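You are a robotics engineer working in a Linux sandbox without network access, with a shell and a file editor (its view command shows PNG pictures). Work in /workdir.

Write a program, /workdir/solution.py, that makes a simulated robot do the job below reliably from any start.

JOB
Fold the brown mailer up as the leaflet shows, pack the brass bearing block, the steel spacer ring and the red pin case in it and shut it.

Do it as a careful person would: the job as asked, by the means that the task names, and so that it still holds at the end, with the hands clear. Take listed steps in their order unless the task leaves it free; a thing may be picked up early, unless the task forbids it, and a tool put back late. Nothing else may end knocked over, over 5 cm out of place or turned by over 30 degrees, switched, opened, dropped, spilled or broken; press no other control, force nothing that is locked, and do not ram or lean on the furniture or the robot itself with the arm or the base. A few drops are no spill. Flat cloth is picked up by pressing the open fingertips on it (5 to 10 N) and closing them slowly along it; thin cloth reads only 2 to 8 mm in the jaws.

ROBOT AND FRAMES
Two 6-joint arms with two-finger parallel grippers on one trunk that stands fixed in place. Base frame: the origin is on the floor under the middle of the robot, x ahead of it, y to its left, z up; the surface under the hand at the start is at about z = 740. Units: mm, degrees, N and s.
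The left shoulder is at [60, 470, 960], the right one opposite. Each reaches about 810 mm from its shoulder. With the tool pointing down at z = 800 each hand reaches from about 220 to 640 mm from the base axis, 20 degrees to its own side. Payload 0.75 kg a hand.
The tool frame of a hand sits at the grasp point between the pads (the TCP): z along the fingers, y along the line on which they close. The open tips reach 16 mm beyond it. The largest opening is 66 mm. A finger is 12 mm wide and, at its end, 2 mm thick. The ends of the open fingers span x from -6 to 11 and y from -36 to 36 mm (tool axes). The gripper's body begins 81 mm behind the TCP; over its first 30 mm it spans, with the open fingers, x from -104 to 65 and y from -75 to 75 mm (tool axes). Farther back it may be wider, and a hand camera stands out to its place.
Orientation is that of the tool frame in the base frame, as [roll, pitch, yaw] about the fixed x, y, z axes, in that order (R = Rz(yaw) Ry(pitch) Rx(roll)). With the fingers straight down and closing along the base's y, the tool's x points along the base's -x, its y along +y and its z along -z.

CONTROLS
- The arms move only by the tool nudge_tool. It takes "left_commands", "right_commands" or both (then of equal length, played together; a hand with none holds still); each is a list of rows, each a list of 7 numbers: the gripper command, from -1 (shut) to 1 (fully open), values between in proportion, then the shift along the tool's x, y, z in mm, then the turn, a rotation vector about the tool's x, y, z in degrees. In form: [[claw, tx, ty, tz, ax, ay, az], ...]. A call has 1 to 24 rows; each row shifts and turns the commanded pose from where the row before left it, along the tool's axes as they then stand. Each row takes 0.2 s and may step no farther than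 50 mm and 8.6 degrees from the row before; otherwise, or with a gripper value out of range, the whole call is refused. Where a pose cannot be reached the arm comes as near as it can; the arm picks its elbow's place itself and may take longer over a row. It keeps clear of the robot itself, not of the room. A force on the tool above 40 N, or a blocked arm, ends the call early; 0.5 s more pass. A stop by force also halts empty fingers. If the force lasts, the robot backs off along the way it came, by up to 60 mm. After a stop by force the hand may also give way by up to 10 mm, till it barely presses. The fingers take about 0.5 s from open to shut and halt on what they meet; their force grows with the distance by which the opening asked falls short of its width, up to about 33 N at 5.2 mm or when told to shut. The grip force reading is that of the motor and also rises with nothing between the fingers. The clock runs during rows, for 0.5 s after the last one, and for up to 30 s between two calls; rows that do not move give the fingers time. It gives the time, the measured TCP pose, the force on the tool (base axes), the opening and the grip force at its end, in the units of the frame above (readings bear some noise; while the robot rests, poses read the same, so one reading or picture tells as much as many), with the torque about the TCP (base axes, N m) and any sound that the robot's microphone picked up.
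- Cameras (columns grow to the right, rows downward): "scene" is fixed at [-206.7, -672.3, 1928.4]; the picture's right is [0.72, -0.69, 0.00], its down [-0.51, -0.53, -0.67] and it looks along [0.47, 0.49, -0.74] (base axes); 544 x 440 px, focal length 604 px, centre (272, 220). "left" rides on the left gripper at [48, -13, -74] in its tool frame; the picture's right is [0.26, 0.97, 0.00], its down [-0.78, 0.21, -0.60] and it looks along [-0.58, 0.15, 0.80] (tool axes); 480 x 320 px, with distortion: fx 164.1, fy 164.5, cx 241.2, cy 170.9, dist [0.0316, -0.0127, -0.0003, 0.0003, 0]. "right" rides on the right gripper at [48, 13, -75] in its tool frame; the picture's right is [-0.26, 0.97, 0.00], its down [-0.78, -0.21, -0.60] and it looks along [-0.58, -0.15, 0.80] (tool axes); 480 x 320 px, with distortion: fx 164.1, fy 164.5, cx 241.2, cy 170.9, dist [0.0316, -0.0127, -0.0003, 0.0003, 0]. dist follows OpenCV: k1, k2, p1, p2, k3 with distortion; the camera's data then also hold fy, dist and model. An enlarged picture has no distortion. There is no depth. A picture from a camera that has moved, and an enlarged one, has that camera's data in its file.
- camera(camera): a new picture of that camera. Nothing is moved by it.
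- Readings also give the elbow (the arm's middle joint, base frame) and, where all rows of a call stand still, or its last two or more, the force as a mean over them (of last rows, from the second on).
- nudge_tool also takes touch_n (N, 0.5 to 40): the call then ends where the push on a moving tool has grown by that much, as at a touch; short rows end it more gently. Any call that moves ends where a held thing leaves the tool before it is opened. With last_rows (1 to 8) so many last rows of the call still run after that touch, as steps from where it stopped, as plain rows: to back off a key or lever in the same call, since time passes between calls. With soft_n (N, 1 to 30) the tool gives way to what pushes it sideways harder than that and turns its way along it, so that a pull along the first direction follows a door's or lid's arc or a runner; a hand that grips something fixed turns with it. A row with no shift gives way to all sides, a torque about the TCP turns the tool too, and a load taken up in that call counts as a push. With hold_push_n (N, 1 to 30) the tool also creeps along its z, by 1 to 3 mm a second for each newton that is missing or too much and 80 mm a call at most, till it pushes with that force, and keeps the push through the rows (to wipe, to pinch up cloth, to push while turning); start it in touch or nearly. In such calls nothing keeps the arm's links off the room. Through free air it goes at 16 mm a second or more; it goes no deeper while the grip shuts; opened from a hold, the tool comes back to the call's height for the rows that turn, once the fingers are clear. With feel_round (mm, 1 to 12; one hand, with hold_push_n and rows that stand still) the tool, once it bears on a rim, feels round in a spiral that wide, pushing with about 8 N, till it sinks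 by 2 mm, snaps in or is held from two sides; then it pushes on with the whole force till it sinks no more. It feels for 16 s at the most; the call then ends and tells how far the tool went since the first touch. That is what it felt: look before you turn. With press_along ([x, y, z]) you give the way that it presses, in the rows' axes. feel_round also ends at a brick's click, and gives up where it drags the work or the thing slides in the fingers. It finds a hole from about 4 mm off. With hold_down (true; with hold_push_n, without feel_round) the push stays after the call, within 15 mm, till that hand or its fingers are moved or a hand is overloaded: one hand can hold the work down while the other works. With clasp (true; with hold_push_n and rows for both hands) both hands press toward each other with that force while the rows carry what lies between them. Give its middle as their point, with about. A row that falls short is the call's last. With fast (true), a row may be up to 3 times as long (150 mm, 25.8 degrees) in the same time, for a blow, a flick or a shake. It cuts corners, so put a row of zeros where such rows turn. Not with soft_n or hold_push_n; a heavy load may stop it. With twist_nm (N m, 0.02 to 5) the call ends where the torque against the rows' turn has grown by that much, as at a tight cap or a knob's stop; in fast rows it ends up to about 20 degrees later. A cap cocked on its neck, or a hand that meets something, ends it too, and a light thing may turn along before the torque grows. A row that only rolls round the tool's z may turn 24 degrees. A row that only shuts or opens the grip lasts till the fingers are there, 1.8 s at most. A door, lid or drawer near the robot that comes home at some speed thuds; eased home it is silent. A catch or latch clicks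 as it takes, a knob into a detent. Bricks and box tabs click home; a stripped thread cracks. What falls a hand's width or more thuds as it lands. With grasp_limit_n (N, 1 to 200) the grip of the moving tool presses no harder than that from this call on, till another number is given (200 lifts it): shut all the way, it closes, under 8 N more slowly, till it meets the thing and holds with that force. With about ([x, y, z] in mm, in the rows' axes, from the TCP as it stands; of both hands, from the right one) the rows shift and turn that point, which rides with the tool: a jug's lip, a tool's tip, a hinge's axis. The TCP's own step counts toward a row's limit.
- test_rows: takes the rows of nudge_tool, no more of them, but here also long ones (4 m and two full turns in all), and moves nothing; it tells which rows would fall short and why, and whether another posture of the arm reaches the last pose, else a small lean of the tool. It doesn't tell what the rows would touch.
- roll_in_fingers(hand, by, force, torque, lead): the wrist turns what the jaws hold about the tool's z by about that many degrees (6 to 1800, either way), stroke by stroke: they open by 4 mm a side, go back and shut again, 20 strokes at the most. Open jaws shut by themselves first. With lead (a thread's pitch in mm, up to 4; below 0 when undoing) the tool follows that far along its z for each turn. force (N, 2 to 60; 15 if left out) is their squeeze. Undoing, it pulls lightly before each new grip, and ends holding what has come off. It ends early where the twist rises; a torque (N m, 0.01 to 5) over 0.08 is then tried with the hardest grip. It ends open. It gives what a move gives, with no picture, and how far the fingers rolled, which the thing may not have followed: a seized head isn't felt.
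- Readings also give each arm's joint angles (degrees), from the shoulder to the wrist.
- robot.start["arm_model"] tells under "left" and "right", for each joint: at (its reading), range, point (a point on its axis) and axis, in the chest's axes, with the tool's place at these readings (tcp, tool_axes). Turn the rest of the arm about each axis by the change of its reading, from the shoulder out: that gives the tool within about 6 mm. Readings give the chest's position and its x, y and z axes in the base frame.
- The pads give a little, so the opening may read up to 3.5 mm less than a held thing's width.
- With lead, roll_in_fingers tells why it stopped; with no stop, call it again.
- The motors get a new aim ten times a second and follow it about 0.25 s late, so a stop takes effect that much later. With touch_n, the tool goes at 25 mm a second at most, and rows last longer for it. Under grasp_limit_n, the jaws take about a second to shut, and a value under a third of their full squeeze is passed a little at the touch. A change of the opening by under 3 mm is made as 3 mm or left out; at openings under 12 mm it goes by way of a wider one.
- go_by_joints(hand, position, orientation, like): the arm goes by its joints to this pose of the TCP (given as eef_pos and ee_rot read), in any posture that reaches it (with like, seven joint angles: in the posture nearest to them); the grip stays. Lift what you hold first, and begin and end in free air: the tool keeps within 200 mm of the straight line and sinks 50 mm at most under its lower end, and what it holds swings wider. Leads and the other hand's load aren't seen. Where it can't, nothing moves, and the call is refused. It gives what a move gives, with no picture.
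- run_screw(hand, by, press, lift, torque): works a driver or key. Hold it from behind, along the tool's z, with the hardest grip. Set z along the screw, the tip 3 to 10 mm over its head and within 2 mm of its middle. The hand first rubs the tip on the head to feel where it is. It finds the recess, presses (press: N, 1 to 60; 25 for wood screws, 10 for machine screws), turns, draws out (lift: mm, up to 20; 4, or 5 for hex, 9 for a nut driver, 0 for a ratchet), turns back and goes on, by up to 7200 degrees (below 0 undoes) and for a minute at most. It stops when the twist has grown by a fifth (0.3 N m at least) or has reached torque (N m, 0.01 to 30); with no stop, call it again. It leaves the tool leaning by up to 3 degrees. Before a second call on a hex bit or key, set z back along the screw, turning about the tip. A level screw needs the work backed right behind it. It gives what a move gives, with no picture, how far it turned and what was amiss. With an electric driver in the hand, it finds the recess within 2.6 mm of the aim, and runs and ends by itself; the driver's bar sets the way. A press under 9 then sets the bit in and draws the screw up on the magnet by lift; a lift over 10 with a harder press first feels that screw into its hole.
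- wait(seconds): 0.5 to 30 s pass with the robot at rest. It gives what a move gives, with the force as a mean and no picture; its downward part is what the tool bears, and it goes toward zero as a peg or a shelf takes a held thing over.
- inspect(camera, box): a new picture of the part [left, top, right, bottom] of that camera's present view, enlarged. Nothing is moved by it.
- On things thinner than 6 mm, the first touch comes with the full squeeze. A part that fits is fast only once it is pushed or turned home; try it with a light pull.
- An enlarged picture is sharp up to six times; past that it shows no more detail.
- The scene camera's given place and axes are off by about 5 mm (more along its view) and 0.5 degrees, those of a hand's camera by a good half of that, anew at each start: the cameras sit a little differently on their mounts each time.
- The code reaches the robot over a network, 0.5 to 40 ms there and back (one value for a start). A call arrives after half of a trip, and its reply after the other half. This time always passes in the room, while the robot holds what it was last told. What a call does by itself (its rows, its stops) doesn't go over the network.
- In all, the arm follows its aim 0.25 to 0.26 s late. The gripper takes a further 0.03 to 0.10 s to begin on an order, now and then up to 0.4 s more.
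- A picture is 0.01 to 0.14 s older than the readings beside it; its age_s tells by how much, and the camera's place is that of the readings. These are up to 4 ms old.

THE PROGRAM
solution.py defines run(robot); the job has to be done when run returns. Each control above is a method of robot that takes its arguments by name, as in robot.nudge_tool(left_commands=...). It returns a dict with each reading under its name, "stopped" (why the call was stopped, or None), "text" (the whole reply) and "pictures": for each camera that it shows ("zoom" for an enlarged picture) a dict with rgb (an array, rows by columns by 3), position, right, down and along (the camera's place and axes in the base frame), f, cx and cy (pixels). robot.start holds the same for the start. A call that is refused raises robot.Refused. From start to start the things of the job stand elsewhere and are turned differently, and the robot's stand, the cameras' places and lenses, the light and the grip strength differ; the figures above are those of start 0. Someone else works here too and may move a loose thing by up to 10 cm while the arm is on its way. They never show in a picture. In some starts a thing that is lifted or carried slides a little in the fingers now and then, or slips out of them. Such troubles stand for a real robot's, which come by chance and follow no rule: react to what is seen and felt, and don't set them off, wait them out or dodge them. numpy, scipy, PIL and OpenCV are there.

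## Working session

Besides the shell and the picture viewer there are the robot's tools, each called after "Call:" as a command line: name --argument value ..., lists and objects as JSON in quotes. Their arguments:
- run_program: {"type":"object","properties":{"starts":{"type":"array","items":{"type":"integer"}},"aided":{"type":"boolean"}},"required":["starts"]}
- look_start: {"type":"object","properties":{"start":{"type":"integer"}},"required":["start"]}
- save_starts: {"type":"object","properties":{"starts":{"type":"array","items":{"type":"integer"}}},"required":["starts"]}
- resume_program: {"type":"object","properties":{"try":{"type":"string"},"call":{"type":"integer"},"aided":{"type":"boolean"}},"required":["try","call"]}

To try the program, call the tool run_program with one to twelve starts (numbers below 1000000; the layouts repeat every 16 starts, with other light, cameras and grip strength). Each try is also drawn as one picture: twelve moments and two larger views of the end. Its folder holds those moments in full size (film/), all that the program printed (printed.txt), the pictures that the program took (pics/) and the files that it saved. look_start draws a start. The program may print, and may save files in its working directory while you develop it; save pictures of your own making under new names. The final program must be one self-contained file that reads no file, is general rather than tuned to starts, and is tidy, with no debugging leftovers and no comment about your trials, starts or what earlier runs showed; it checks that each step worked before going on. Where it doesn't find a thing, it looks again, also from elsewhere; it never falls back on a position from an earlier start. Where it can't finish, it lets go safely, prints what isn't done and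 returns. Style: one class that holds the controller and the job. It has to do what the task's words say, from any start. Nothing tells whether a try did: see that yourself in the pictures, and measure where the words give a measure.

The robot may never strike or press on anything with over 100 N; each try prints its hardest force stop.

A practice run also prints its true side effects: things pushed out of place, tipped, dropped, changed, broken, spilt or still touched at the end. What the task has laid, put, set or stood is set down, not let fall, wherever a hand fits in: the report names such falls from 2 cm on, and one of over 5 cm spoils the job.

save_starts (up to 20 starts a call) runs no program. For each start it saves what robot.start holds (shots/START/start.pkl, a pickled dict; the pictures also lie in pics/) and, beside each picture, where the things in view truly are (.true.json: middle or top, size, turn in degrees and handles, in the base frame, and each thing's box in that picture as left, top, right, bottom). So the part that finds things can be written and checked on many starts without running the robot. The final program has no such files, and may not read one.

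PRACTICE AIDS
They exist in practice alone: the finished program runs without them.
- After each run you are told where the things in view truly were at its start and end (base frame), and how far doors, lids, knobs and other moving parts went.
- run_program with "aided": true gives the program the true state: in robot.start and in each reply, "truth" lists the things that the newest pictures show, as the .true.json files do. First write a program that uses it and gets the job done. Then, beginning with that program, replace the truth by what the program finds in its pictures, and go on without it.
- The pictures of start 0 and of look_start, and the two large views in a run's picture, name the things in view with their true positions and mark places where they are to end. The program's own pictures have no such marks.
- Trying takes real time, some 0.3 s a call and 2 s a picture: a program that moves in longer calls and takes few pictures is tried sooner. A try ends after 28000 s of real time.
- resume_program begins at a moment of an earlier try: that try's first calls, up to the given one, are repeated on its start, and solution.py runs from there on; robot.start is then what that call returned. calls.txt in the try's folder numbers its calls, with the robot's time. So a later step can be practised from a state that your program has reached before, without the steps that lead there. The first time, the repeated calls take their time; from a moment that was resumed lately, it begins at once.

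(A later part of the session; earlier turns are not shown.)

Call:
run_program --starts '[100,101,102,103,104,105,106,107,108,109,110,111]'

```text
start 100: the program ran to its end; ended at 937 s after 589 calls; force stops 0; side effects: none; picture: runs/062_start100/film.png
truly, at the start (base frame, mm): brown mailer middle [270.0, 2.0, 741.0], turned -77.0 degrees; brass bearing block middle [349.0, -355.0, 748.0], turned 102.0 degrees; brown mailer inside top [274.0, 3.0, 743.0], turned -77.0 degrees; steel spacer ring middle [420.0, 278.0, 748.0], turned -100.0 degrees; red pin case middle [428.0, 399.0, 749.0], turned 162.0 degrees; brown mailer left lid wing middle [441.0, 170.0, 741.0], turned to 0.0 degrees (shut 90.0, open 0.0); brown mailer right outer wall middle [303.0, -139.0, 741.0], turned to -0.0 degrees (shut 90.0, open 0.0); brown mailer right wall top middle [313.0, -178.0, 741.0], turned to 0.0 degrees (shut 90.0, open 0.0); brown mailer right front ear middle [202.0, -153.0, 741.0], turned to -0.0 degrees (shut 90.0, open 0.0); brown mailer left back ear middle [337.0, 157.0, 741.0], turned to 0.0 degrees (shut 90.0, open 0.0); brown mailer front wall middle [170.0, -22.0, 741.0], turned to 0.0 degrees (shut 90.0, open 0.0); brown mailer right back ear middle [400.0, -106.0, 741.0], turned to 0.0 degrees (shut 90.0, open 0.0); brown mailer back wall middle [370.0, 26.0, 741.0], turned to -0.0 degrees (shut 90.0, open 0.0); brown mailer right inner wall middle [322.0, -216.0, 741.0], turned to 0.0 degrees (shut 90.0, open 0.0); brown mailer left inner wall middle [218.0, 220.0, 741.0], turned to 0.0 degrees (shut 90.0, open 0.0); brown mailer left wall top middle [227.0, 182.0, 741.0], turned to 0.0 degrees (shut 90.0, open 0.0)
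truly, at the end (base frame, mm): brown mailer right wall top middle [455.0, -107.0, 814.0], turned to 91.3 degrees (shut 90.0, open 0.0); brown mailer left wall top middle [472.0, 103.0, 815.0], turned to 86.2 degrees (shut 90.0, open 0.0); brown mailer right outer wall middle [455.0, -110.0, 778.0], turned to 89.6 degrees (shut 90.0, open 0.0); brown mailer left outer wall middle [472.0, 106.0, 778.0], turned to 89.6 degrees (shut 90.0, open 0.0); brown mailer right lid wing middle [456.0, -99.0, 785.0], turned to 89.2 degrees (shut 90.0, open 0.0); brown mailer right inner wall middle [455.0, -103.0, 778.0], turned to 88.1 degrees (shut 90.0, open 0.0); brown mailer left lid wing middle [472.0, 95.0, 785.0], turned to 89.2 degrees (shut 90.0, open 0.0); brown mailer left inner wall middle [471.0, 99.0, 779.0], turned to 93.2 degrees (shut 90.0, open 0.0); brown mailer lid middle [463.0, -2.0, 812.0], turned to 91.0 degrees (shut 90.0, open 0.0); brown mailer front wall middle [396.0, 3.0, 778.0], turned to 89.3 degrees (shut 90.0, open 0.0); brown mailer back wall middle [529.0, -7.0, 778.0], turned to 91.0 degrees (shut 90.0, open 0.0); brown mailer tuck flap middle [399.0, 3.0, 777.0], turned to 88.7 degrees (shut 90.0, open 0.0); leaflet middle [750.0, -31.0, 873.0], turned -91.0 degrees
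truly, parts that move: brown mailer left lid wing turns from 90 (shut) to 0 (open) degrees: 0 at the start, 0 to 115 on the way, 89.2 at the end; brown mailer right outer wall turns from 90 (shut) to 0 (open) degrees: -0 at the start, -0 to 90.3 on the way, 89.6 at the end; brown mailer right wall top turns from 90 (shut) to 0 (open) degrees: 0 at the start, 0 to 92.5 on the way, 91.3 at the end; brown mailer right front ear turns from 90 (shut) to 0 (open) degrees: -0 at the start, -13.2 to 138 on the way, 89.6 at the end; brown mailer left back ear turns from 90 (shut) to 0 (open) degrees: 0 at the start, -9.4 to 130.8 on the way, 89.6 at the end; brown mailer front wall turns from 90 (shut) to 0 (open) degrees: 0 at the start, 0 to 141.4 on the way, 89.3 at the end; brown mailer right back ear turns from 90 (shut) to 0 (open) degrees: 0 at the start, -1.1 to 133.1 on the way, 89.6 at the end; brown mailer back wall turns from 90 (shut) to 0 (open) degrees: -0 at the start, -0 to 140.6 on the way, 91 at the end
Could not shut the lid: the tuck has landed on the front wall
The mailer is folded, packed and shut.

start 101: the program ran to its end; ended at 933 s after 578 calls; force stops 0; side effects: none; picture: runs/062_start101/film.png
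truly, at the start (base frame, mm): brown mailer middle [300.0, 20.0, 741.0], turned -103.0 degrees; brass bearing block middle [579.0, -313.0, 748.0], turned -106.0 degrees; brown mailer inside top [304.0, 19.0, 743.0], turned -103.0 degrees; steel spacer ring middle [508.0, 331.0, 748.0], turned 115.0 degrees; red pin case middle [579.0, 226.0, 749.0], turned 107.0 degrees; brown mailer right outer wall middle [268.0, -122.0, 741.0], turned to -0.0 degrees (shut 90.0, open 0.0); brown mailer right wall top middle [259.0, -160.0, 741.0], turned to 0.0 degrees (shut 90.0, open 0.0); brown mailer right back ear middle [369.0, -134.0, 741.0], turned to 0.0 degrees (shut 90.0, open 0.0); brown mailer right front ear middle [171.0, -89.0, 741.0], turned to -0.0 degrees (shut 90.0, open 0.0); brown mailer back wall middle [400.0, -3.0, 741.0], turned to -0.0 degrees (shut 90.0, open 0.0); brown mailer front wall middle [200.0, 43.0, 741.0], turned to 0.0 degrees (shut 90.0, open 0.0); brown mailer right inner wall middle [250.0, -199.0, 741.0], turned to 0.0 degrees (shut 90.0, open 0.0); brown mailer left inner wall middle [349.0, 238.0, 741.0], turned to 0.0 degrees (shut 90.0, open 0.0); brown mailer left wall top middle [341.0, 200.0, 741.0], turned to 0.0 degrees (shut 90.0, open 0.0); brown mailer left outer wall middle [332.0, 161.0, 741.0], turned to 0.0 degrees (shut 90.0, open 0.0); brown mailer left back ear middle [429.0, 129.0, 741.0], turned to 0.0 degrees (shut 90.0, open 0.0)
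truly, at the end (base frame, mm): brown mailer left wall top middle [423.0, 97.0, 815.0], turned to 87.3 degrees (shut 90.0, open 0.0); brown mailer right wall top middle [439.0, -112.0, 815.0], turned to 86.9 degrees (shut 90.0, open 0.0); brown mailer left outer wall middle [422.0, 101.0, 778.0], turned to 89.6 degrees (shut 90.0, open 0.0); brown mailer right outer wall middle [440.0, -116.0, 778.0], turned to 89.6 degrees (shut 90.0, open 0.0); brown mailer left lid wing middle [424.0, 90.0, 785.0], turned to 89.2 degrees (shut 90.0, open 0.0); brown mailer left inner wall middle [423.0, 93.0, 779.0], turned to 92.2 degrees (shut 90.0, open 0.0); brown mailer right lid wing middle [439.0, -105.0, 785.0], turned to 89.2 degrees (shut 90.0, open 0.0); brown mailer right inner wall middle [439.0, -109.0, 779.0], turned to 92.5 degrees (shut 90.0, open 0.0); brown mailer lid middle [431.0, -8.0, 812.0], turned to 91.0 degrees (shut 90.0, open 0.0); brown mailer back wall middle [497.0, -2.0, 778.0], turned to 91.0 degrees (shut 90.0, open 0.0); brown mailer front wall middle [364.0, -13.0, 778.0], turned to 89.3 degrees (shut 90.0, open 0.0); brown mailer tuck flap middle [367.0, -13.0, 777.0], turned to 88.7 degrees (shut 90.0, open 0.0); leaflet middle [754.0, -4.0, 873.0], turned -90.0 degrees
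truly, parts that move: brown mailer right outer wall turns from 90 (shut) to 0 (open) degrees: -0 at the start, -0 to 90.4 on the way, 89.6 at the end; brown mailer right wall top turns from 90 (shut) to 0 (open) degrees: 0 at the start, -0.1 to 95.2 on the way, 86.9 at the end; brown mailer right back ear turns from 90 (shut) to 0 (open) degrees: 0 at the start, -1.1 to 131.3 on the way, 89.6 at the end; brown mailer right front ear turns from 90 (shut) to 0 (open) degrees: -0 at the start, -13.6 to 137.3 on the way, 89.6 at the end; brown mailer back wall turns from 90 (shut) to 0 (open) degrees: -0 at the start, -0 to 140.8 on the way, 91 at the end; brown mailer front wall turns from 90 (shut) to 0 (open) degrees: 0 at the start, 0 to 141.6 on the way, 89.3 at the end; brown mailer right inner wall turns from 90 (shut) to 0 (open) degrees: 0 at the start, -0.1 to 119.3 on the way, 92.5 at the end; brown mailer left inner wall turns from 90 (shut) to 0 (open) degrees: 0 at the start, 0 to 118.9 on the way, 92.2 at the end
The mailer is folded, packed and shut.

start 102: the program ran to its end; ended at 931 s after 579 calls; force stops 0; side effects: none; picture: runs/062_start102/film.png
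truly, at the start (base frame, mm): brown mailer middle [290.0, 65.0, 741.0], turned -74.0 degrees; brass bearing block middle [598.0, -228.0, 748.0], turned -108.0 degrees; brown mailer inside top [294.0, 66.0, 743.0], turned -74.0 degrees; steel spacer ring middle [516.0, 303.0, 748.0], turned 52.0 degrees; red pin case middle [330.0, 385.0, 749.0], turned -169.0 degrees; brown mailer right outer wall middle [331.0, -75.0, 741.0], turned to -0.0 degrees (shut 90.0, open 0.0); brown mailer right back ear middle [426.0, -37.0, 741.0], turned to 0.0 degrees (shut 90.0, open 0.0); brown mailer right wall top middle [342.0, -113.0, 741.0], turned to 0.0 degrees (shut 90.0, open 0.0); brown mailer right inner wall middle [353.0, -151.0, 741.0], turned to 0.0 degrees (shut 90.0, open 0.0); brown mailer back wall middle [389.0, 94.0, 741.0], turned to -0.0 degrees (shut 90.0, open 0.0); brown mailer right front ear middle [231.0, -94.0, 741.0], turned to -0.0 degrees (shut 90.0, open 0.0); brown mailer left lid wing middle [452.0, 242.0, 741.0], turned to 0.0 degrees (shut 90.0, open 0.0); brown mailer left back ear middle [350.0, 223.0, 741.0], turned to 0.0 degrees (shut 90.0, open 0.0); brown mailer front wall middle [192.0, 36.0, 741.0], turned to 0.0 degrees (shut 90.0, open 0.0); brown mailer right lid wing middle [522.0, 3.0, 741.0], turned to 0.0 degrees (shut 90.0, open 0.0); brown mailer lid middle [487.0, 122.0, 741.0], turned to -0.0 degrees (shut 90.0, open 0.0)
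truly, at the end (base frame, mm): brown mailer left wall top middle [450.0, 110.0, 815.0], turned to 88.7 degrees (shut 90.0, open 0.0); brown mailer right wall top middle [441.0, -100.0, 815.0], turned to 85.0 degrees (shut 90.0, open 0.0); brown mailer left outer wall middle [450.0, 113.0, 778.0], turned to 89.6 degrees (shut 90.0, open 0.0); brown mailer right outer wall middle [440.0, -104.0, 778.0], turned to 89.6 degrees (shut 90.0, open 0.0); brown mailer left lid wing middle [450.0, 102.0, 785.0], turned to 89.2 degrees (shut 90.0, open 0.0); brown mailer right lid wing middle [441.0, -92.0, 785.0], turned to 89.2 degrees (shut 90.0, open 0.0); brown mailer left inner wall middle [449.0, 106.0, 779.0], turned to 90.7 degrees (shut 90.0, open 0.0); brown mailer right inner wall middle [441.0, -96.0, 779.0], turned to 94.4 degrees (shut 90.0, open 0.0); brown mailer lid middle [445.0, 5.0, 812.0], turned to 91.0 degrees (shut 90.0, open 0.0); brown mailer back wall middle [511.0, 2.0, 778.0], turned to 91.0 degrees (shut 90.0, open 0.0); brown mailer front wall middle [378.0, 8.0, 778.0], turned to 89.3 degrees (shut 90.0, open 0.0); brown mailer tuck flap middle [381.0, 8.0, 777.0], turned to 88.7 degrees (shut 90.0, open 0.0); leaflet middle [751.0, 49.0, 873.0], turned -91.0 degrees
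truly, parts that move: brown mailer right outer wall turns from 90 (shut) to 0 (open) degrees: -0 at the start, -0 to 90.4 on the way, 89.6 at the end; brown mailer right back ear turns from 90 (shut) to 0 (open) degrees: 0 at the start, -1.1 to 132.2 on the way, 89.6 at the end; brown mailer right wall top turns from 90 (shut) to 0 (open) degrees: 0 at the start, 0 to 98 on the way, 85 at the end; brown mailer right inner wall turns from 90 (shut) to 0 (open) degrees: 0 at the start, 0 to 109.7 on the way, 94.4 at the end; brown mailer back wall turns from 90 (shut) to 0 (open) degrees: -0 at the start, -0 to 140.2 on the way, 91 at the end; brown mailer right front ear turns from 90 (shut) to 0 (open) degrees: -0 at the start, -13.5 to 142.2 on the way, 89.6 at the end; brown mailer left lid wing turns from 90 (shut) to 0 (open) degrees: 0 at the start, 0 to 109.1 on the way, 89.2 at the end; brown mailer left back ear turns from 90 (shut) to 0 (open) degrees: 0 at the start, -8.7 to 129.7 on the way, 89.6 at the end
The mailer is folded, packed and shut.

start 103: the program ran to its end; ended at 895 s after 552 calls; force stops 0; side effects: none; picture: runs/062_start103/film.png
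truly, at the start (base frame, mm): brown mailer middle [273.0, -67.0, 741.0], turned -94.0 degrees; brass bearing block middle [398.0, -409.0, 748.0], turned -21.0 degrees; brown mailer inside top [277.0, -67.0, 743.0], turned -94.0 degrees; steel spacer ring middle [375.0, 348.0, 748.0], turned 83.0 degrees; red pin case middle [524.0, 370.0, 749.0], turned -155.0 degrees; brown mailer back wall middle [376.0, -73.0, 741.0], turned to -0.0 degrees (shut 90.0, open 0.0); brown mailer left inner wall middle [287.0, 157.0, 741.0], turned to 0.0 degrees (shut 90.0, open 0.0); brown mailer right back ear middle [365.0, -208.0, 741.0], turned to 0.0 degrees (shut 90.0, open 0.0); brown mailer left wall top middle [285.0, 118.0, 741.0], turned to 0.0 degrees (shut 90.0, open 0.0); brown mailer left back ear middle [383.0, 61.0, 741.0], turned to 0.0 degrees (shut 90.0, open 0.0); brown mailer right outer wall middle [263.0, -211.0, 741.0], turned to -0.0 degrees (shut 90.0, open 0.0); brown mailer left outer wall middle [282.0, 78.0, 741.0], turned to 0.0 degrees (shut 90.0, open 0.0); brown mailer lid middle [477.0, -80.0, 741.0], turned to -0.0 degrees (shut 90.0, open 0.0); brown mailer right wall top middle [261.0, -251.0, 741.0], turned to 0.0 degrees (shut 90.0, open 0.0); brown mailer right lid wing middle [469.0, -204.0, 741.0], turned to 0.0 degrees (shut 90.0, open 0.0); brown mailer left lid wing middle [485.0, 44.0, 741.0], turned to 0.0 degrees (shut 90.0, open 0.0)
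truly, at the end (base frame, mm): brown mailer left wall top middle [438.0, 109.0, 815.0], turned to 82.7 degrees (shut 90.0, open 0.0); brown mailer right wall top middle [451.0, -101.0, 815.0], turned to 86.9 degrees (shut 90.0, open 0.0); brown mailer left lid wing middle [436.0, 101.0, 791.0], turned to 89.1 degrees (shut 90.0, open 0.0); brown mailer left outer wall middle [438.0, 112.0, 778.0], turned to 89.7 degrees (shut 90.0, open 0.0); brown mailer right lid wing middle [449.0, -94.0, 791.0], turned to 89.1 degrees (shut 90.0, open 0.0); brown mailer right outer wall middle [451.0, -105.0, 778.0], turned to 89.6 degrees (shut 90.0, open 0.0); brown mailer left inner wall middle [438.0, 105.0, 779.0], turned to 96.7 degrees (shut 90.0, open 0.0); brown mailer right inner wall middle [451.0, -98.0, 779.0], turned to 92.6 degrees (shut 90.0, open 0.0); brown mailer lid middle [445.0, 4.0, 818.0], turned to 85.8 degrees (shut 90.0, open 0.0); brown mailer back wall middle [510.0, 8.0, 778.0], turned to 91.0 degrees (shut 90.0, open 0.0); brown mailer tuck flap middle [381.0, 0.0, 788.0], turned to 93.6 degrees (shut 90.0, open 0.0); brown mailer front wall middle [378.0, -1.0, 778.0], turned to 89.3 degrees (shut 90.0, open 0.0); leaflet middle [751.0, -42.0, 873.0], turned -89.0 degrees
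truly, parts that move: brown mailer back wall turns from 90 (shut) to 0 (open) degrees: -0 at the start, -0 to 140.3 on the way, 91 at the end; brown mailer left inner wall turns from 90 (shut) to 0 (open) degrees: 0 at the start, 0 to 111.7 on the way, 96.7 at the end; brown mailer right back ear turns from 90 (shut) to 0 (open) degrees: 0 at the start, -1.3 to 132.9 on the way, 89.6 at the end; brown mailer left wall top turns from 90 (shut) to 0 (open) degrees: 0 at the start, 0 to 98.2 on the way, 82.7 at the end; brown mailer left back ear turns from 90 (shut) to 0 (open) degrees: 0 at the start, -8.9 to 134.7 on the way, 89.6 at the end; brown mailer right outer wall turns from 90 (shut) to 0 (open) degrees: -0 at the start, -0 to 90.4 on the way, 89.6 at the end; brown mailer left outer wall turns from 90 (shut) to 0 (open) degrees: 0 at the start, 0 to 90.4 on the way, 89.7 at the end; brown mailer lid turns from 90 (shut) to 0 (open) degrees: -0 at the start, -1.6 to 85.8 on the way, 85.8 at the end
The mailer is folded, packed and shut.

start 104: the program ran to its end; ended at 922 s after 561 calls; force stops 0; side effects: none; picture: runs/062_start104/film.png
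truly, at the start (base frame, mm): brown mailer middle [288.0, 120.0, 741.0], turned -124.0 degrees; brass bearing block middle [440.0, -244.0, 748.0], turned -80.0 degrees; brown mailer inside top [292.0, 117.0, 743.0], turned -124.0 degrees; steel spacer ring middle [519.0, 308.0, 748.0], turned -100.0 degrees; red pin case middle [529.0, 464.0, 749.0], turned -14.0 degrees; brown mailer right back ear middle [296.0, -49.0, 741.0], turned to 0.0 degrees (shut 90.0, open 0.0); brown mailer right outer wall middle [207.0, 0.0, 741.0], turned to -0.0 degrees (shut 90.0, open 0.0); brown mailer right wall top middle [184.0, -33.0, 741.0], turned to 0.0 degrees (shut 90.0, open 0.0); brown mailer back wall middle [374.0, 62.0, 741.0], turned to -0.0 degrees (shut 90.0, open 0.0); brown mailer right inner wall middle [162.0, -66.0, 741.0], turned to 0.0 degrees (shut 90.0, open 0.0); brown mailer right lid wing middle [388.0, -99.0, 741.0], turned to 0.0 degrees (shut 90.0, open 0.0); brown mailer lid middle [457.0, 5.0, 741.0], turned to -0.0 degrees (shut 90.0, open 0.0); brown mailer front wall middle [203.0, 177.0, 741.0], turned to 0.0 degrees (shut 90.0, open 0.0); brown mailer left inner wall middle [414.0, 305.0, 741.0], turned to 0.0 degrees (shut 90.0, open 0.0); brown mailer left wall top middle [392.0, 272.0, 741.0], turned to 0.0 degrees (shut 90.0, open 0.0); brown mailer left outer wall middle [370.0, 240.0, 741.0], turned to 0.0 degrees (shut 90.0, open 0.0)
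truly, at the end (base frame, mm): brown mailer left wall top middle [448.0, 98.0, 815.0], turned to 85.4 degrees (shut 90.0, open 0.0); brown mailer right wall top middle [456.0, -113.0, 815.0], turned to 85.1 degrees (shut 90.0, open 0.0); brown mailer left outer wall middle [448.0, 101.0, 778.0], turned to 89.6 degrees (shut 90.0, open 0.0); brown mailer left lid wing middle [449.0, 90.0, 785.0], turned to 89.2 degrees (shut 90.0, open 0.0); brown mailer left inner wall middle [449.0, 94.0, 779.0], turned to 94.0 degrees (shut 90.0, open 0.0); brown mailer right outer wall middle [457.0, -116.0, 778.0], turned to 89.6 degrees (shut 90.0, open 0.0); brown mailer right lid wing middle [457.0, -105.0, 785.0], turned to 89.2 degrees (shut 90.0, open 0.0); brown mailer right inner wall middle [456.0, -109.0, 779.0], turned to 94.4 degrees (shut 90.0, open 0.0); brown mailer lid middle [453.0, -8.0, 812.0], turned to 91.0 degrees (shut 90.0, open 0.0); brown mailer back wall middle [518.0, -5.0, 778.0], turned to 91.0 degrees (shut 90.0, open 0.0); brown mailer tuck flap middle [389.0, -10.0, 777.0], turned to 88.7 degrees (shut 90.0, open 0.0); brown mailer front wall middle [386.0, -10.0, 778.0], turned to 89.3 degrees (shut 90.0, open 0.0); leaflet middle [748.0, 67.0, 873.0], turned -92.0 degrees
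truly, parts that move: brown mailer right back ear turns from 90 (shut) to 0 (open) degrees: 0 at the start, -1.1 to 137.3 on the way, 89.6 at the end; brown mailer right outer wall turns from 90 (shut) to 0 (open) degrees: -0 at the start, -0 to 90.4 on the way, 89.6 at the end; brown mailer right wall top turns from 90 (shut) to 0 (open) degrees: 0 at the start, 0 to 94.8 on the way, 85.1 at the end; brown mailer back wall turns from 90 (shut) to 0 (open) degrees: -0 at the start, -0 to 139.5 on the way, 91 at the end; brown mailer right inner wall turns from 90 (shut) to 0 (open) degrees: 0 at the start, -0.1 to 118.6 on the way, 94.4 at the end; brown mailer right lid wing turns from 90 (shut) to 0 (open) degrees: 0 at the start, 0 to 111 on the way, 89.2 at the end; brown mailer lid turns from 90 (shut) to 0 (open) degrees: -0 at the start, -3 to 91 on the way, 91 at the end; brown mailer front wall turns from 90 (shut) to 0 (open) degrees: 0 at the start, 0 to 144.4 on the way, 89.3 at the end
The mailer is folded, packed and shut.

start 105: the program ran to its end; ended at 946 s after 588 calls; force stops 0; side effects: none; picture: runs/062_start105/film.png
truly, at the start (base frame, mm): brown mailer middle [239.0, 14.0, 741.0], turned -99.0 degrees; brass bearing block middle [422.0, -299.0, 748.0], turned -86.0 degrees; brown mailer inside top [243.0, 14.0, 743.0], turned -99.0 degrees; steel spacer ring middle [438.0, 245.0, 748.0], turned 109.0 degrees; red pin case middle [574.0, 275.0, 749.0], turned 143.0 degrees; brown mailer left inner wall middle [273.0, 236.0, 741.0], turned to 0.0 degrees (shut 90.0, open 0.0); brown mailer left wall top middle [267.0, 197.0, 741.0], turned to 0.0 degrees (shut 90.0, open 0.0); brown mailer left back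 ear middle [360.0, 132.0, 741.0], turned to 0.0 degrees (shut 90.0, open 0.0); brown mailer left outer wall middle [261.0, 157.0, 741.0], turned to 0.0 degrees (shut 90.0, open 0.0); brown mailer right back ear middle [320.0, -135.0, 741.0], turned to 0.0 degrees (shut 90.0, open 0.0); brown mailer back wall middle [341.0, -1.0, 741.0], turned to -0.0 degrees (shut 90.0, open 0.0); brown mailer right lid wing middle [424.0, -140.0, 741.0], turned to 0.0 degrees (shut 90.0, open 0.0); brown mailer left lid wing middle [461.0, 107.0, 741.0], turned to 0.0 degrees (shut 90.0, open 0.0); brown mailer right outer wall middle [218.0, -129.0, 741.0], turned to -0.0 degrees (shut 90.0, open 0.0); brown mailer lid middle [441.0, -16.0, 741.0], turned to -0.0 degrees (shut 90.0, open 0.0); brown mailer right wall top middle [212.0, -169.0, 741.0], turned to 0.0 degrees (shut 90.0, open 0.0)
truly, at the end (base frame, mm): brown mailer left wall top middle [456.0, 105.0, 815.0], turned to 86.9 degrees (shut 90.0, open 0.0); brown mailer right wall top middle [442.0, -105.0, 815.0], turned to 84.3 degrees (shut 90.0, open 0.0); brown mailer left outer wall middle [456.0, 108.0, 778.0], turned to 89.6 degrees (shut 90.0, open 0.0); brown mailer right outer wall middle [442.0, -108.0, 778.0], turned to 89.7 degrees (shut 90.0, open 0.0); brown mailer left lid wing middle [456.0, 97.0, 785.0], turned to 89.2 degrees (shut 90.0, open 0.0); brown mailer left inner wall middle [456.0, 101.0, 779.0], turned to 92.6 degrees (shut 90.0, open 0.0); brown mailer right lid wing middle [443.0, -97.0, 785.0], turned to 89.2 degrees (shut 90.0, open 0.0); brown mailer right inner wall middle [442.0, -101.0, 779.0], turned to 95.1 degrees (shut 90.0, open 0.0); brown mailer lid middle [449.0,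 0.0, 812.0], turned to 91.0 degrees (shut 90.0, open 0.0); brown mailer front wall middle [382.0, 5.0, 778.0], turned to 89.3 degrees (shut 90.0, open 0.0); brown mailer tuck flap middle [385.0, 4.0, 777.0], turned to 88.7 degrees (shut 90.0, open 0.0); brown mailer back wall middle [515.0, -4.0, 778.0], turned to 91.0 degrees (shut 90.0, open 0.0); leaflet middle [754.0, 93.0, 873.0], turned -90.0 degrees
truly, parts that move: brown mailer left inner wall turns from 90 (shut) to 0 (open) degrees: 0 at the start, -0.1 to 112.3 on the way, 92.6 at the end; brown mailer left wall top turns from 90 (shut) to 0 (open) degrees: 0 at the start, 0 to 95.3 on the way, 86.9 at the end; brown mailer left back ear turns from 90 (shut) to 0 (open) degrees: 0 at the start, -6.8 to 136.1 on the way, 89.6 at the end; brown mailer left outer wall turns from 90 (shut) to 0 (open) degrees: 0 at the start, 0 to 90.4 on the way, 89.6 at the end; brown mailer right back ear turns from 90 (shut) to 0 (open) degrees: 0 at the start, -1.1 to 133.5 on the way, 89.6 at the end; brown mailer back wall turns from 90 (shut) to 0 (open) degrees: -0 at the start, -0 to 139.1 on the way, 91 at the end; brown mailer right lid wing turns from 90 (shut) to 0 (open) degrees: 0 at the start, -0.3 to 109.9 on the way, 89.2 at the end; brown mailer left lid wing turns from 90 (shut) to 0 (open) degrees: 0 at the start, 0 to 115.4 on the way, 89.2 at the end
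The mailer is folded, packed and shut.

start 106: the program ran to its end; ended at 939 s after 598 calls; force stops 0; side effects: none; picture: runs/062_start106/film.png
truly, at the start (base frame, mm): brown mailer middle [310.0, 34.0, 741.0], turned -126.0 degrees; brass bearing block middle [580.0, -323.0, 748.0], turned 9.0 degrees; brown mailer inside top [313.0, 32.0, 743.0], turned -126.0 degrees; steel spacer ring middle [387.0, 333.0, 748.0], turned 88.0 degrees; red pin case middle [594.0, 329.0, 749.0], turned -83.0 degrees; brown mailer right back ear middle [314.0, -135.0, 741.0], turned to 0.0 degrees (shut 90.0, open 0.0); brown mailer back wall middle [393.0, -26.0, 741.0], turned to -0.0 degrees (shut 90.0, open 0.0); brown mailer right lid wing middle [404.0, -187.0, 741.0], turned to 0.0 degrees (shut 90.0, open 0.0); brown mailer right outer wall middle [225.0, -84.0, 741.0], turned to -0.0 degrees (shut 90.0, open 0.0); brown mailer lid middle [476.0, -85.0, 741.0], turned to -0.0 degrees (shut 90.0, open 0.0); brown mailer right wall top middle [202.0, -116.0, 741.0], turned to 0.0 degrees (shut 90.0, open 0.0); brown mailer right inner wall middle [179.0, -148.0, 741.0], turned to 0.0 degrees (shut 90.0, open 0.0); brown mailer left front ear middle [306.0, 203.0, 741.0], turned to -0.0 degrees (shut 90.0, open 0.0); brown mailer left outer wall middle [394.0, 152.0, 741.0], turned to 0.0 degrees (shut 90.0, open 0.0); brown mailer left back ear middle [471.0, 84.0, 741.0], turned to 0.0 degrees (shut 90.0, open 0.0); brown mailer tuck flap middle [555.0, -142.0, 741.0], turned to -0.0 degrees (shut 90.0, open 0.0)
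truly, at the end (base frame, mm): brown mailer left wall top middle [438.0, 113.0, 815.0], turned to 85.6 degrees (shut 90.0, open 0.0); brown mailer right wall top middle [451.0, -97.0, 815.0], turned to 88.7 degrees (shut 90.0, open 0.0); brown mailer left outer wall middle [437.0, 116.0, 778.0], turned to 89.6 degrees (shut 90.0, open 0.0); brown mailer right outer wall middle [451.0, -100.0, 778.0], turned to 89.6 degrees (shut 90.0, open 0.0); brown mailer left lid wing middle [439.0, 105.0, 785.0], turned to 89.2 degrees (shut 90.0, open 0.0); brown mailer left inner wall middle [438.0, 109.0, 779.0], turned to 93.8 degrees (shut 90.0, open 0.0); brown mailer right lid wing middle [451.0, -89.0, 785.0], turned to 89.2 degrees (shut 90.0, open 0.0); brown mailer right inner wall middle [451.0, -93.0, 779.0], turned to 90.7 degrees (shut 90.0, open 0.0); brown mailer lid middle [444.0, 8.0, 812.0], turned to 91.0 degrees (shut 90.0, open 0.0); brown mailer back wall middle [510.0, 12.0, 778.0], turned to 91.0 degrees (shut 90.0, open 0.0); brown mailer front wall middle [377.0, 4.0, 778.0], turned to 89.3 degrees (shut 90.0, open 0.0); brown mailer tuck flap middle [380.0, 4.0, 777.0], turned to 88.7 degrees (shut 90.0, open 0.0); leaflet middle [796.0, -36.0, 873.0], turned -90.0 degrees
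truly, parts that move: brown mailer right back ear turns from 90 (shut) to 0 (open) degrees: 0 at the start, -1 to 133.2 on the way, 89.6 at the end; brown mailer back wall turns from 90 (shut) to 0 (open) degrees: -0 at the start, -0 to 139.9 on the way, 91 at the end; brown mailer right lid wing turns from 90 (shut) to 0 (open) degrees: 0 at the start, -0.1 to 113.9 on the way, 89.2 at the end; brown mailer right outer wall turns from 90 (shut) to 0 (open) degrees: -0 at the start, -0 to 90.4 on the way, 89.6 at the end; brown mailer lid turns from 90 (shut) to 0 (open) degrees: -0 at the start, -1.4 to 91 on the way, 91 at the end; brown mailer right wall top turns from 90 (shut) to 0 (open) degrees: 0 at the start, 0 to 98.1 on the way, 88.7 at the end; brown mailer right inner wall turns from 90 (shut) to 0 (open) degrees: 0 at the start, -0.1 to 112.8 on the way, 90.7 at the end; brown mailer left front ear turns from 90 (shut) to 0 (open) degrees: -0 at the start, -8.4 to 141.9 on the way, 89.6 at the end
The mailer is folded, packed and shut.

start 107: the program ran to its end; ended at 926 s after 576 calls; force stops 0; side effects: none; picture: runs/062_start107/film.png
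truly, at the start (base frame, mm): brown mailer middle [305.0, 45.0, 741.0], turned -92.0 degrees; brass bearing block middle [540.0, -294.0, 748.0], turned -170.0 degrees; brown mailer inside top [309.0, 45.0, 743.0], turned -92.0 degrees; steel spacer ring middle [427.0, 271.0, 748.0], turned 80.0 degrees; red pin case middle [559.0, 289.0, 749.0], turned 139.0 degrees; brown mailer left inner wall middle [313.0, 269.0, 741.0], turned to 0.0 degrees (shut 90.0, open 0.0); brown mailer left back ear middle [411.0, 177.0, 741.0], turned to 0.0 degrees (shut 90.0, open 0.0); brown mailer left wall top middle [311.0, 230.0, 741.0], turned to 0.0 degrees (shut 90.0, open 0.0); brown mailer left outer wall middle [310.0, 190.0, 741.0], turned to 0.0 degrees (shut 90.0, open 0.0); brown mailer left lid wing middle [514.0, 163.0, 741.0], turned to 0.0 degrees (shut 90.0, open 0.0); brown mailer right outer wall middle [300.0, -99.0, 741.0], turned to -0.0 degrees (shut 90.0, open 0.0); brown mailer right wall top middle [299.0, -139.0, 741.0], turned to 0.0 degrees (shut 90.0, open 0.0); brown mailer right front ear middle [199.0, -86.0, 741.0], turned to -0.0 degrees (shut 90.0, open 0.0); brown mailer left front ear middle [208.0, 184.0, 741.0], turned to -0.0 degrees (shut 90.0, open 0.0); brown mailer right back ear middle [402.0, -93.0, 741.0], turned to 0.0 degrees (shut 90.0, open 0.0); brown mailer front wall middle [202.0, 49.0, 741.0], turned to 0.0 degrees (shut 90.0, open 0.0)
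truly, at the end (base frame, mm): brown mailer left wall top middle [441.0, 106.0, 815.0], turned to 84.2 degrees (shut 90.0, open 0.0); brown mailer right wall top middle [450.0, -104.0, 815.0], turned to 81.8 degrees (shut 90.0, open 0.0); brown mailer left outer wall middle [441.0, 110.0, 778.0], turned to 89.7 degrees (shut 90.0, open 0.0); brown mailer left lid wing middle [442.0, 99.0, 785.0], turned to 89.2 degrees (shut 90.0, open 0.0); brown mailer left inner wall middle [442.0, 103.0, 779.0], turned to 95.3 degrees (shut 90.0, open 0.0); brown mailer right outer wall middle [450.0, -107.0, 778.0], turned to 89.7 degrees (shut 90.0, open 0.0); brown mailer right inner wall middle [449.0, -100.0, 779.0], turned to 97.6 degrees (shut 90.0, open 0.0); brown mailer lid middle [446.0, 1.0, 812.0], turned to 91.0 degrees (shut 90.0, open 0.0); brown mailer back wall middle [511.0, 4.0, 778.0], turned to 91.0 degrees (shut 90.0, open 0.0); brown mailer tuck flap middle [382.0, -1.0, 777.0], turned to 88.7 degrees (shut 90.0, open 0.0); brown mailer front wall middle [379.0, -1.0, 778.0], turned to 89.3 degrees (shut 90.0, open 0.0); leaflet middle [799.0, -50.0, 873.0], turned -90.0 degrees
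truly, parts that move: brown mailer left inner wall turns from 90 (shut) to 0 (open) degrees: 0 at the start, -0.4 to 108.2 on the way, 95.3 at the end; brown mailer left back ear turns from 90 (shut) to 0 (open) degrees: 0 at the start, -8.3 to 136.2 on the way, 89.6 at the end; brown mailer left wall top turns from 90 (shut) to 0 (open) degrees: 0 at the start, -0.5 to 97.6 on the way, 84.2 at the end; brown mailer left outer wall turns from 90 (shut) to 0 (open) degrees: 0 at the start, 0 to 90.4 on the way, 89.7 at the end; brown mailer left lid wing turns from 90 (shut) to 0 (open) degrees: 0 at the start, 0 to 118.5 on the way, 89.2 at the end; brown mailer right outer wall turns from 90 (shut) to 0 (open) degrees: -0 at the start, -0 to 90.4 on the way, 89.7 at the end; brown mailer right wall top turns from 90 (shut) to 0 (open) degrees: 0 at the start, 0 to 98.3 on the way, 81.8 at the end; brown mailer right front ear turns from 90 (shut) to 0 (open) degrees: -0 at the start, -10.6 to 135.7 on the way, 89.6 at the end
The mailer is folded, packed and shut.

start 108: the program ran to its end; ended at 947 s after 596 calls; force stops 0; side effects: none; picture: runs/062_start108/film.png
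truly, at the start (base frame, mm): brown mailer middle [288.0, 14.0, 741.0], turned -64.0 degrees; brass bearing block middle [637.0, -364.0, 748.0], turned 38.0 degrees; brown mailer inside top [292.0, 16.0, 743.0], turned -64.0 degrees; steel spacer ring middle [700.0, 220.0, 748.0], turned 75.0 degrees; red pin case middle [548.0, 296.0, 749.0], turned 180.0 degrees; brown mailer right outer wall middle [351.0, -116.0, 741.0], turned to -0.0 degrees (shut 90.0, open 0.0); brown mailer right wall top middle [368.0, -152.0, 741.0], turned to 0.0 degrees (shut 90.0, open 0.0); brown mailer right back ear middle [439.0, -63.0, 741.0], turned to 0.0 degrees (shut 90.0, open 0.0); brown mailer left back ear middle [321.0, 180.0, 741.0], turned to 0.0 degrees (shut 90.0, open 0.0); brown mailer right front ear middle [255.0, -151.0, 741.0], turned to -0.0 degrees (shut 90.0, open 0.0); brown mailer left lid wing middle [419.0, 216.0, 741.0], turned to 0.0 degrees (shut 90.0, open 0.0); brown mailer right inner wall middle [385.0, -188.0, 741.0], turned to 0.0 degrees (shut 90.0, open 0.0); brown mailer back wall middle [381.0, 59.0, 741.0], turned to -0.0 degrees (shut 90.0, open 0.0); brown mailer front wall middle [196.0, -30.0, 741.0], turned to 0.0 degrees (shut 90.0, open 0.0); brown mailer lid middle [473.0, 103.0, 741.0], turned to -0.0 degrees (shut 90.0, open 0.0); brown mailer left outer wall middle [225.0, 145.0, 741.0], turned to 0.0 degrees (shut 90.0, open 0.0)
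truly, at the end (base frame, mm): brown mailer right wall top middle [446.0, -107.0, 815.0], turned to 88.2 degrees (shut 90.0, open 0.0); brown mailer left wall top middle [471.0, 102.0, 815.0], turned to 86.0 degrees (shut 90.0, open 0.0); brown mailer right outer wall middle [446.0, -110.0, 778.0], turned to 89.6 degrees (shut 90.0, open 0.0); brown mailer right lid wing middle [447.0, -99.0, 785.0], turned to 89.2 degrees (shut 90.0, open 0.0); brown mailer right inner wall middle [446.0, -103.0, 779.0], turned to 91.2 degrees (shut 90.0, open 0.0); brown mailer left outer wall middle [471.0, 105.0, 778.0], turned to 89.6 degrees (shut 90.0, open 0.0); brown mailer left lid wing middle [470.0, 94.0, 785.0], turned to 89.2 degrees (shut 90.0, open 0.0); brown mailer left inner wall middle [470.0, 98.0, 779.0], turned to 93.4 degrees (shut 90.0, open 0.0); brown mailer lid middle [459.0, -2.0, 812.0], turned to 91.0 degrees (shut 90.0, open 0.0); brown mailer back wall middle [524.0, -10.0, 778.0], turned to 91.0 degrees (shut 90.0, open 0.0); brown mailer front wall middle [392.0, 5.0, 778.0], turned to 89.2 degrees (shut 90.0, open 0.0); brown mailer tuck flap middle [395.0, 5.0, 777.0], turned to 88.7 degrees (shut 90.0, open 0.0); leaflet middle [800.0, -67.0, 873.0], turned -91.0 degrees
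truly, parts that move: brown mailer right outer wall turns from 90 (shut) to 0 (open) degrees: -0 at the start, -0 to 90.4 on the way, 89.6 at the end; brown mailer right wall top turns from 90 (shut) to 0 (open) degrees: 0 at the start, -0.2 to 97.8 on the way, 88.2 at the end; brown mailer right back ear turns from 90 (shut) to 0 (open) degrees: 0 at the start, -1.1 to 134.5 on the way, 89.6 at the end; brown mailer left back ear turns from 90 (shut) to 0 (open) degrees: 0 at the start, -6.8 to 138.1 on the way, 89.6 at the end; brown mailer right front ear turns from 90 (shut) to 0 (open) degrees: -0 at the start, -13.1 to 136.6 on the way, 89.6 at the end; brown mailer left lid wing turns from 90 (shut) to 0 (open) degrees: 0 at the start, 0 to 113.1 on the way, 89.2 at the end; brown mailer right inner wall turns from 90 (shut) to 0 (open) degrees: 0 at the start, -0.1 to 109.5 on the way, 91.2 at the end; brown mailer back wall turns from 90 (shut) to 0 (open) degrees: -0 at the start, -0 to 97.9 on the way, 91 at the end
The mailer is folded, packed and shut.

start 109: the program ran to its end; ended at 847 s after 535 calls; force stops 0; side effects: none; picture: runs/062_start109/film.png
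truly, at the start (base frame, mm): brown mailer middle [296.0, 87.0, 741.0], turned -106.0 degrees; brass bearing block middle [647.0, -284.0, 748.0], turned 22.0 degrees; brown mailer inside top [300.0, 86.0, 743.0], turned -106.0 degrees; steel spacer ring middle [267.0, 323.0, 748.0], turned -50.0 degrees; red pin case middle [517.0, 284.0, 749.0], turned 82.0 degrees; brown mailer left inner wall middle [357.0, 303.0, 741.0], turned to 0.0 degrees (shut 90.0, open 0.0); brown mailer right outer wall middle [257.0, -52.0, 741.0], turned to -0.0 degrees (shut 90.0, open 0.0); brown mailer right wall top middle [247.0, -91.0, 741.0], turned to 0.0 degrees (shut 90.0, open 0.0); brown mailer left wall top middle [346.0, 266.0, 741.0], turned to 0.0 degrees (shut 90.0, open 0.0); brown mailer right back ear middle [358.0, -70.0, 741.0], turned to 0.0 degrees (shut 90.0, open 0.0); brown mailer right inner wall middle [236.0, -128.0, 741.0], turned to 0.0 degrees (shut 90.0, open 0.0); brown mailer right front ear middle [162.0, -15.0, 741.0], turned to -0.0 degrees (shut 90.0, open 0.0); brown mailer left outer wall middle [335.0, 227.0, 741.0], turned to 0.0 degrees (shut 90.0, open 0.0); brown mailer back wall middle [396.0, 60.0, 741.0], turned to -0.0 degrees (shut 90.0, open 0.0); brown mailer left back ear middle [431.0, 190.0, 741.0], turned to 0.0 degrees (shut 90.0, open 0.0); brown mailer right lid wing middle [461.0, -88.0, 741.0], turned to 0.0 degrees (shut 90.0, open 0.0)
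truly, at the end (base frame, mm): brown mailer middle [452.0, 0.0, 741.0], turned -91.0 degrees; brass bearing block middle [463.0, -42.0, 751.0], turned 0.0 degrees; brown mailer inside top [456.0, 0.0, 743.0], turned -91.0 degrees; steel spacer ring middle [435.0, 8.0, 751.0], turned 50.0 degrees; red pin case middle [462.0, 59.0, 752.0], turned 0.0 degrees; brown mailer right lid wing middle [516.0, -125.0, 880.0], turned to 1.0 degrees (shut 90.0, open 0.0); brown mailer left lid wing middle [515.0, 124.0, 880.0], turned to 8.9 degrees (shut 90.0, open 0.0); brown mailer right wall top middle [451.0, -105.0, 815.0], turned to 88.1 degrees (shut 90.0, open 0.0); brown mailer left wall top middle [453.0, 105.0, 814.0], turned to 92.8 degrees (shut 90.0, open 0.0); brown mailer right outer wall middle [451.0, -109.0, 778.0], turned to 89.6 degrees (shut 90.0, open 0.0); brown mailer left outer wall middle [453.0, 108.0, 778.0], turned to 89.6 degrees (shut 90.0, open 0.0); brown mailer right inner wall middle [451.0, -102.0, 779.0], turned to 91.4 degrees (shut 90.0, open 0.0); brown mailer left inner wall middle [453.0, 101.0, 778.0], turned to 86.7 degrees (shut 90.0, open 0.0); brown mailer tuck flap middle [491.0, 0.0, 965.0], turned to 50.5 degrees (shut 90.0, open 0.0); brown mailer lid middle [518.0, -1.0, 879.0], turned to 1.4 degrees (shut 90.0, open 0.0); brown mailer back wall middle [519.0, -1.0, 778.0], turned to 89.8 degrees (shut 90.0, open 0.0)
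truly, parts that move: brown mailer left inner wall turns from 90 (shut) to 0 (open) degrees: 0 at the start, 0 to 119 on the way, 86.7 at the end; brown mailer right outer wall turns from 90 (shut) to 0 (open) degrees: -0 at the start, -0.2 to 90.4 on the way, 89.6 at the end; brown mailer right wall top turns from 90 (shut) to 0 (open) degrees: 0 at the start, 0 to 97.9 on the way, 88.1 at the end; brown mailer left wall top turns from 90 (shut) to 0 (open) degrees: 0 at the start, 0 to 97.8 on the way, 92.8 at the end; brown mailer right back ear turns from 90 (shut) to 0 (open) degrees: 0 at the start, -1.1 to 136.1 on the way, 89.6 at the end; brown mailer right inner wall turns from 90 (shut) to 0 (open) degrees: 0 at the start, 0 to 115.8 on the way, 91.4 at the end; brown mailer right front ear turns from 90 (shut) to 0 (open) degrees: -0 at the start, -21.6 to 144 on the way, 89.6 at the end; brown mailer left outer wall turns from 90 (shut) to 0 (open) degrees: 0 at the start, 0 to 90.4 on the way, 89.6 at the end
Could not bend the tuck: the tuck panel stands at -35 degrees
Could not bend the tuck: the left hand has missed its panel
Could not bend the tuck: the left hand has missed its panel
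Not done: bend the tuck, bend the left wing, bend the right wing, put the wings in, shut the lid

start 110: the program ran to its end; ended at 926 s after 581 calls; force stops 0; side effects: none; picture: runs/062_start110/film.png
truly, at the start (base frame, mm): brown mailer middle [320.0, -9.0, 741.0], turned -92.0 degrees; brass bearing block middle [547.0, -320.0, 748.0], turned 101.0 degrees; brown mailer inside top [324.0, -9.0, 743.0], turned -92.0 degrees; steel spacer ring middle [512.0, 187.0, 748.0], turned -93.0 degrees; red pin case middle [531.0, 311.0, 749.0], turned 82.0 degrees; brown mailer left inner wall middle [327.0, 215.0, 741.0], turned to 0.0 degrees (shut 90.0, open 0.0); brown mailer left wall top middle [326.0, 176.0, 741.0], turned to 0.0 degrees (shut 90.0, open 0.0); brown mailer left back ear middle [426.0, 123.0, 741.0], turned to 0.0 degrees (shut 90.0, open 0.0); brown mailer left outer wall middle [325.0, 136.0, 741.0], turned to 0.0 degrees (shut 90.0, open 0.0); brown mailer right outer wall middle [316.0, -154.0, 741.0], turned to -0.0 degrees (shut 90.0, open 0.0); brown mailer right wall top middle [315.0, -194.0, 741.0], turned to 0.0 degrees (shut 90.0, open 0.0); brown mailer right back ear middle [418.0, -147.0, 741.0], turned to 0.0 degrees (shut 90.0, open 0.0); brown mailer left lid wing middle [529.0, 109.0, 741.0], turned to 0.0 degrees (shut 90.0, open 0.0); brown mailer right inner wall middle [314.0, -233.0, 741.0], turned to 0.0 degrees (shut 90.0, open 0.0); brown mailer right front ear middle [215.0, -141.0, 741.0], turned to -0.0 degrees (shut 90.0, open 0.0); brown mailer back wall middle [423.0, -12.0, 741.0], turned to -0.0 degrees (shut 90.0, open 0.0)
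truly, at the end (base frame, mm): brown mailer right wall top middle [447.0, -120.0, 815.0], turned to 89.9 degrees (shut 90.0, open 0.0); brown mailer left wall top middle [460.0, 90.0, 815.0], turned to 85.2 degrees (shut 90.0, open 0.0); brown mailer right outer wall middle [447.0, -123.0, 778.0], turned to 89.6 degrees (shut 90.0, open 0.0); brown mailer left outer wall middle [460.0, 94.0, 778.0], turned to 89.6 degrees (shut 90.0, open 0.0); brown mailer right lid wing middle [448.0, -112.0, 785.0], turned to 89.2 degrees (shut 90.0, open 0.0); brown mailer right inner wall middle [448.0, -116.0, 779.0], turned to 89.5 degrees (shut 90.0, open 0.0); brown mailer left lid wing middle [460.0, 83.0, 785.0], turned to 89.2 degrees (shut 90.0, open 0.0); brown mailer left inner wall middle [460.0, 87.0, 779.0], turned to 94.2 degrees (shut 90.0, open 0.0); brown mailer lid middle [454.0, -15.0, 812.0], turned to 91.0 degrees (shut 90.0, open 0.0); brown mailer back wall middle [520.0, -19.0, 778.0], turned to 91.0 degrees (shut 90.0, open 0.0); brown mailer front wall middle [387.0, -10.0, 778.0], turned to 89.3 degrees (shut 90.0, open 0.0); brown mailer tuck flap middle [390.0, -11.0, 777.0], turned to 88.7 degrees (shut 90.0, open 0.0); leaflet middle [802.0, -64.0, 873.0], turned -91.0 degrees
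truly, parts that move: brown mailer left inner wall turns from 90 (shut) to 0 (open) degrees: 0 at the start, 0 to 110.3 on the way, 94.2 at the end; brown mailer left wall top turns from 90 (shut) to 0 (open) degrees: 0 at the start, 0 to 98.2 on the way, 85.2 at the end; brown mailer left back ear turns from 90 (shut) to 0 (open) degrees: 0 at the start, -8.4 to 135.6 on the way, 89.6 at the end; brown mailer left outer wall turns from 90 (shut) to 0 (open) degrees: 0 at the start, 0 to 90.4 on the way, 89.6 at the end; brown mailer right outer wall turns from 90 (shut) to 0 (open) degrees: -0 at the start, -0 to 90.4 on the way, 89.6 at the end; brown mailer right wall top turns from 90 (shut) to 0 (open) degrees: 0 at the start, 0 to 99.1 on the way, 89.9 at the end; brown mailer right back ear turns from 90 (shut) to 0 (open) degrees: 0 at the start, -1.1 to 133.4 on the way, 89.6 at the end; brown mailer left lid wing turns from 90 (shut) to 0 (open) degrees: 0 at the start, 0 to 119.8 on the way, 89.2 at the end
The mailer is folded, packed and shut.

start 111: the program ran to its end; ended at 930 s after 582 calls; force stops 0; side effects: none; picture: runs/062_start111/film.png
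truly, at the start (base frame, mm): brown mailer middle [274.0, 1.0, 741.0], turned -114.0 degrees; brass bearing block middle [569.0, -214.0, 748.0], turned -145.0 degrees; brown mailer inside top [278.0, -1.0, 743.0], turned -114.0 degrees; steel spacer ring middle [520.0, 371.0, 748.0], turned -120.0 degrees; red pin case middle [541.0, 213.0, 749.0], turned -148.0 degrees; brown mailer left inner wall middle [366.0, 205.0, 741.0], turned to 0.0 degrees (shut 90.0, open 0.0); brown mailer left wall top middle [350.0, 170.0, 741.0], turned to 0.0 degrees (shut 90.0, open 0.0); brown mailer right outer wall middle [215.0, -131.0, 741.0], turned to -0.0 degrees (shut 90.0, open 0.0); brown mailer right back ear middle [312.0, -164.0, 741.0], turned to 0.0 degrees (shut 90.0, open 0.0); brown mailer left outer wall middle [334.0, 133.0, 741.0], turned to 0.0 degrees (shut 90.0, open 0.0); brown mailer back wall middle [369.0, -41.0, 741.0], turned to -0.0 degrees (shut 90.0, open 0.0); brown mailer right wall top middle [199.0, -168.0, 741.0], turned to 0.0 degrees (shut 90.0, open 0.0); brown mailer left front ear middle [237.0, 166.0, 741.0], turned to -0.0 degrees (shut 90.0, open 0.0); brown mailer right inner wall middle [183.0, -204.0, 741.0], turned to 0.0 degrees (shut 90.0, open 0.0); brown mailer left back ear middle [423.0, 82.0, 741.0], turned to 0.0 degrees (shut 90.0, open 0.0); brown mailer front wall middle [181.0, 43.0, 741.0], turned to 0.0 degrees (shut 90.0, open 0.0)
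truly, at the end (base frame, mm): brown mailer right wall top middle [443.0, -161.0, 815.0], turned to 80.5 degrees (shut 90.0, open 0.0); brown mailer right outer wall middle [443.0, -164.0, 778.0], turned to 89.7 degrees (shut 90.0, open 0.0); brown mailer right lid wing middle [444.0, -153.0, 785.0], turned to 89.2 degrees (shut 90.0, open 0.0); brown mailer right inner wall middle [443.0, -157.0, 780.0], turned to 98.9 degrees (shut 90.0, open 0.0); brown mailer lid middle [445.0, -56.0, 812.0], turned to 91.2 degrees (shut 90.0, open 0.0); brown mailer left wall top middle [446.0, 50.0, 814.0], turned to 92.7 degrees (shut 90.0, open 0.0); brown mailer back wall middle [511.0, -56.0, 778.0], turned to 90.9 degrees (shut 90.0, open 0.0); brown mailer left outer wall middle [446.0, 53.0, 778.0], turned to 89.6 degrees (shut 90.0, open 0.0); brown mailer tuck flap middle [381.0, -55.0, 777.0], turned to 88.5 degrees (shut 90.0, open 0.0); brown mailer front wall middle [378.0, -55.0, 778.0], turned to 89.4 degrees (shut 90.0, open 0.0); brown mailer left lid wing middle [447.0, 42.0, 785.0], turned to 89.2 degrees (shut 90.0, open 0.0); brown mailer left inner wall middle [446.0, 46.0, 778.0], turned to 86.7 degrees (shut 90.0, open 0.0); leaflet middle [749.0, 61.0, 873.0], turned -91.0 degrees
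truly, parts that move: brown mailer left inner wall turns from 90 (shut) to 0 (open) degrees: 0 at the start, 0 to 116 on the way, 86.7 at the end; brown mailer left wall top turns from 90 (shut) to 0 (open) degrees: 0 at the start, 0 to 98 on the way, 92.7 at the end; brown mailer right outer wall turns from 90 (shut) to 0 (open) degrees: -0 at the start, -0 to 90.4 on the way, 89.7 at the end; brown mailer right back ear turns from 90 (shut) to 0 (open) degrees: 0 at the start, -1.1 to 136 on the way, 89.6 at the end; brown mailer left outer wall turns from 90 (shut) to 0 (open) degrees: 0 at the start, 0 to 90.4 on the way, 89.6 at the end; brown mailer back wall turns from 90 (shut) to 0 (open) degrees: -0 at the start, -0 to 140 on the way, 90.9 at the end; brown mailer right wall top turns from 90 (shut) to 0 (open) degrees: 0 at the start, 0 to 95.9 on the way, 80.5 at the end; brown mailer left front ear turns from 90 (shut) to 0 (open) degrees: -0 at the start, -23.1 to 138.7 on the way, 89.6 at the end
The mailer is folded, packed and shut.
```

```bash
cd /workdir; cp solution.py fallback1.py; cp -r src src_ok6; ls runs/062_start103; tail -25 runs/062_start103/calls.txt | cut -c1-200; ls runs/062_start109/pics | tail -30
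```

```text
calls.txt
film
film.png
pics
printed.txt
solution.py
528 851.5 s nudge_tool
529 855.3 s nudge_tool
530 857.0 s nudge_tool
531 857.7 s nudge_tool
532 858.7 s nudge_tool
533 859.6 s nudge_tool
534 864.2 s nudge_tool
535 864.3 s inspect
536 864.3 s camera
537 866.5 s nudge_tool
538 868.0 s nudge_tool
539 870.6 s nudge_tool
540 872.1 s nudge_tool
541 873.8 s nudge_tool
542 874.8 s nudge_tool
543 885.3 s wait
544 886.8 s nudge_tool
545 888.9 s nudge_tool
546 890.4 s go_by_joints
547 892.2 s go_by_joints
548 893.7 s nudge_tool
549 894.5 s nudge_tool
550 894.5 s inspect
551 894.5 s camera
552 894.6 s camera
476_left.json
476_left.png
479_left.json
479_left.png
495_left.json
495_left.png
504_right.json
504_right.png
507_right.json
507_right.png
526_right.json
526_right.png
546_zoom.json
546_zoom.png
547_left.json
547_left.png
548_right.json
548_right.png
555_zoom.json
555_zoom.png
556_left.json
556_left.png
557_right.json
557_right.png
573_zoom.json
573_zoom.png
574_left.json
574_left.png
575_right.json
575_right.png
```

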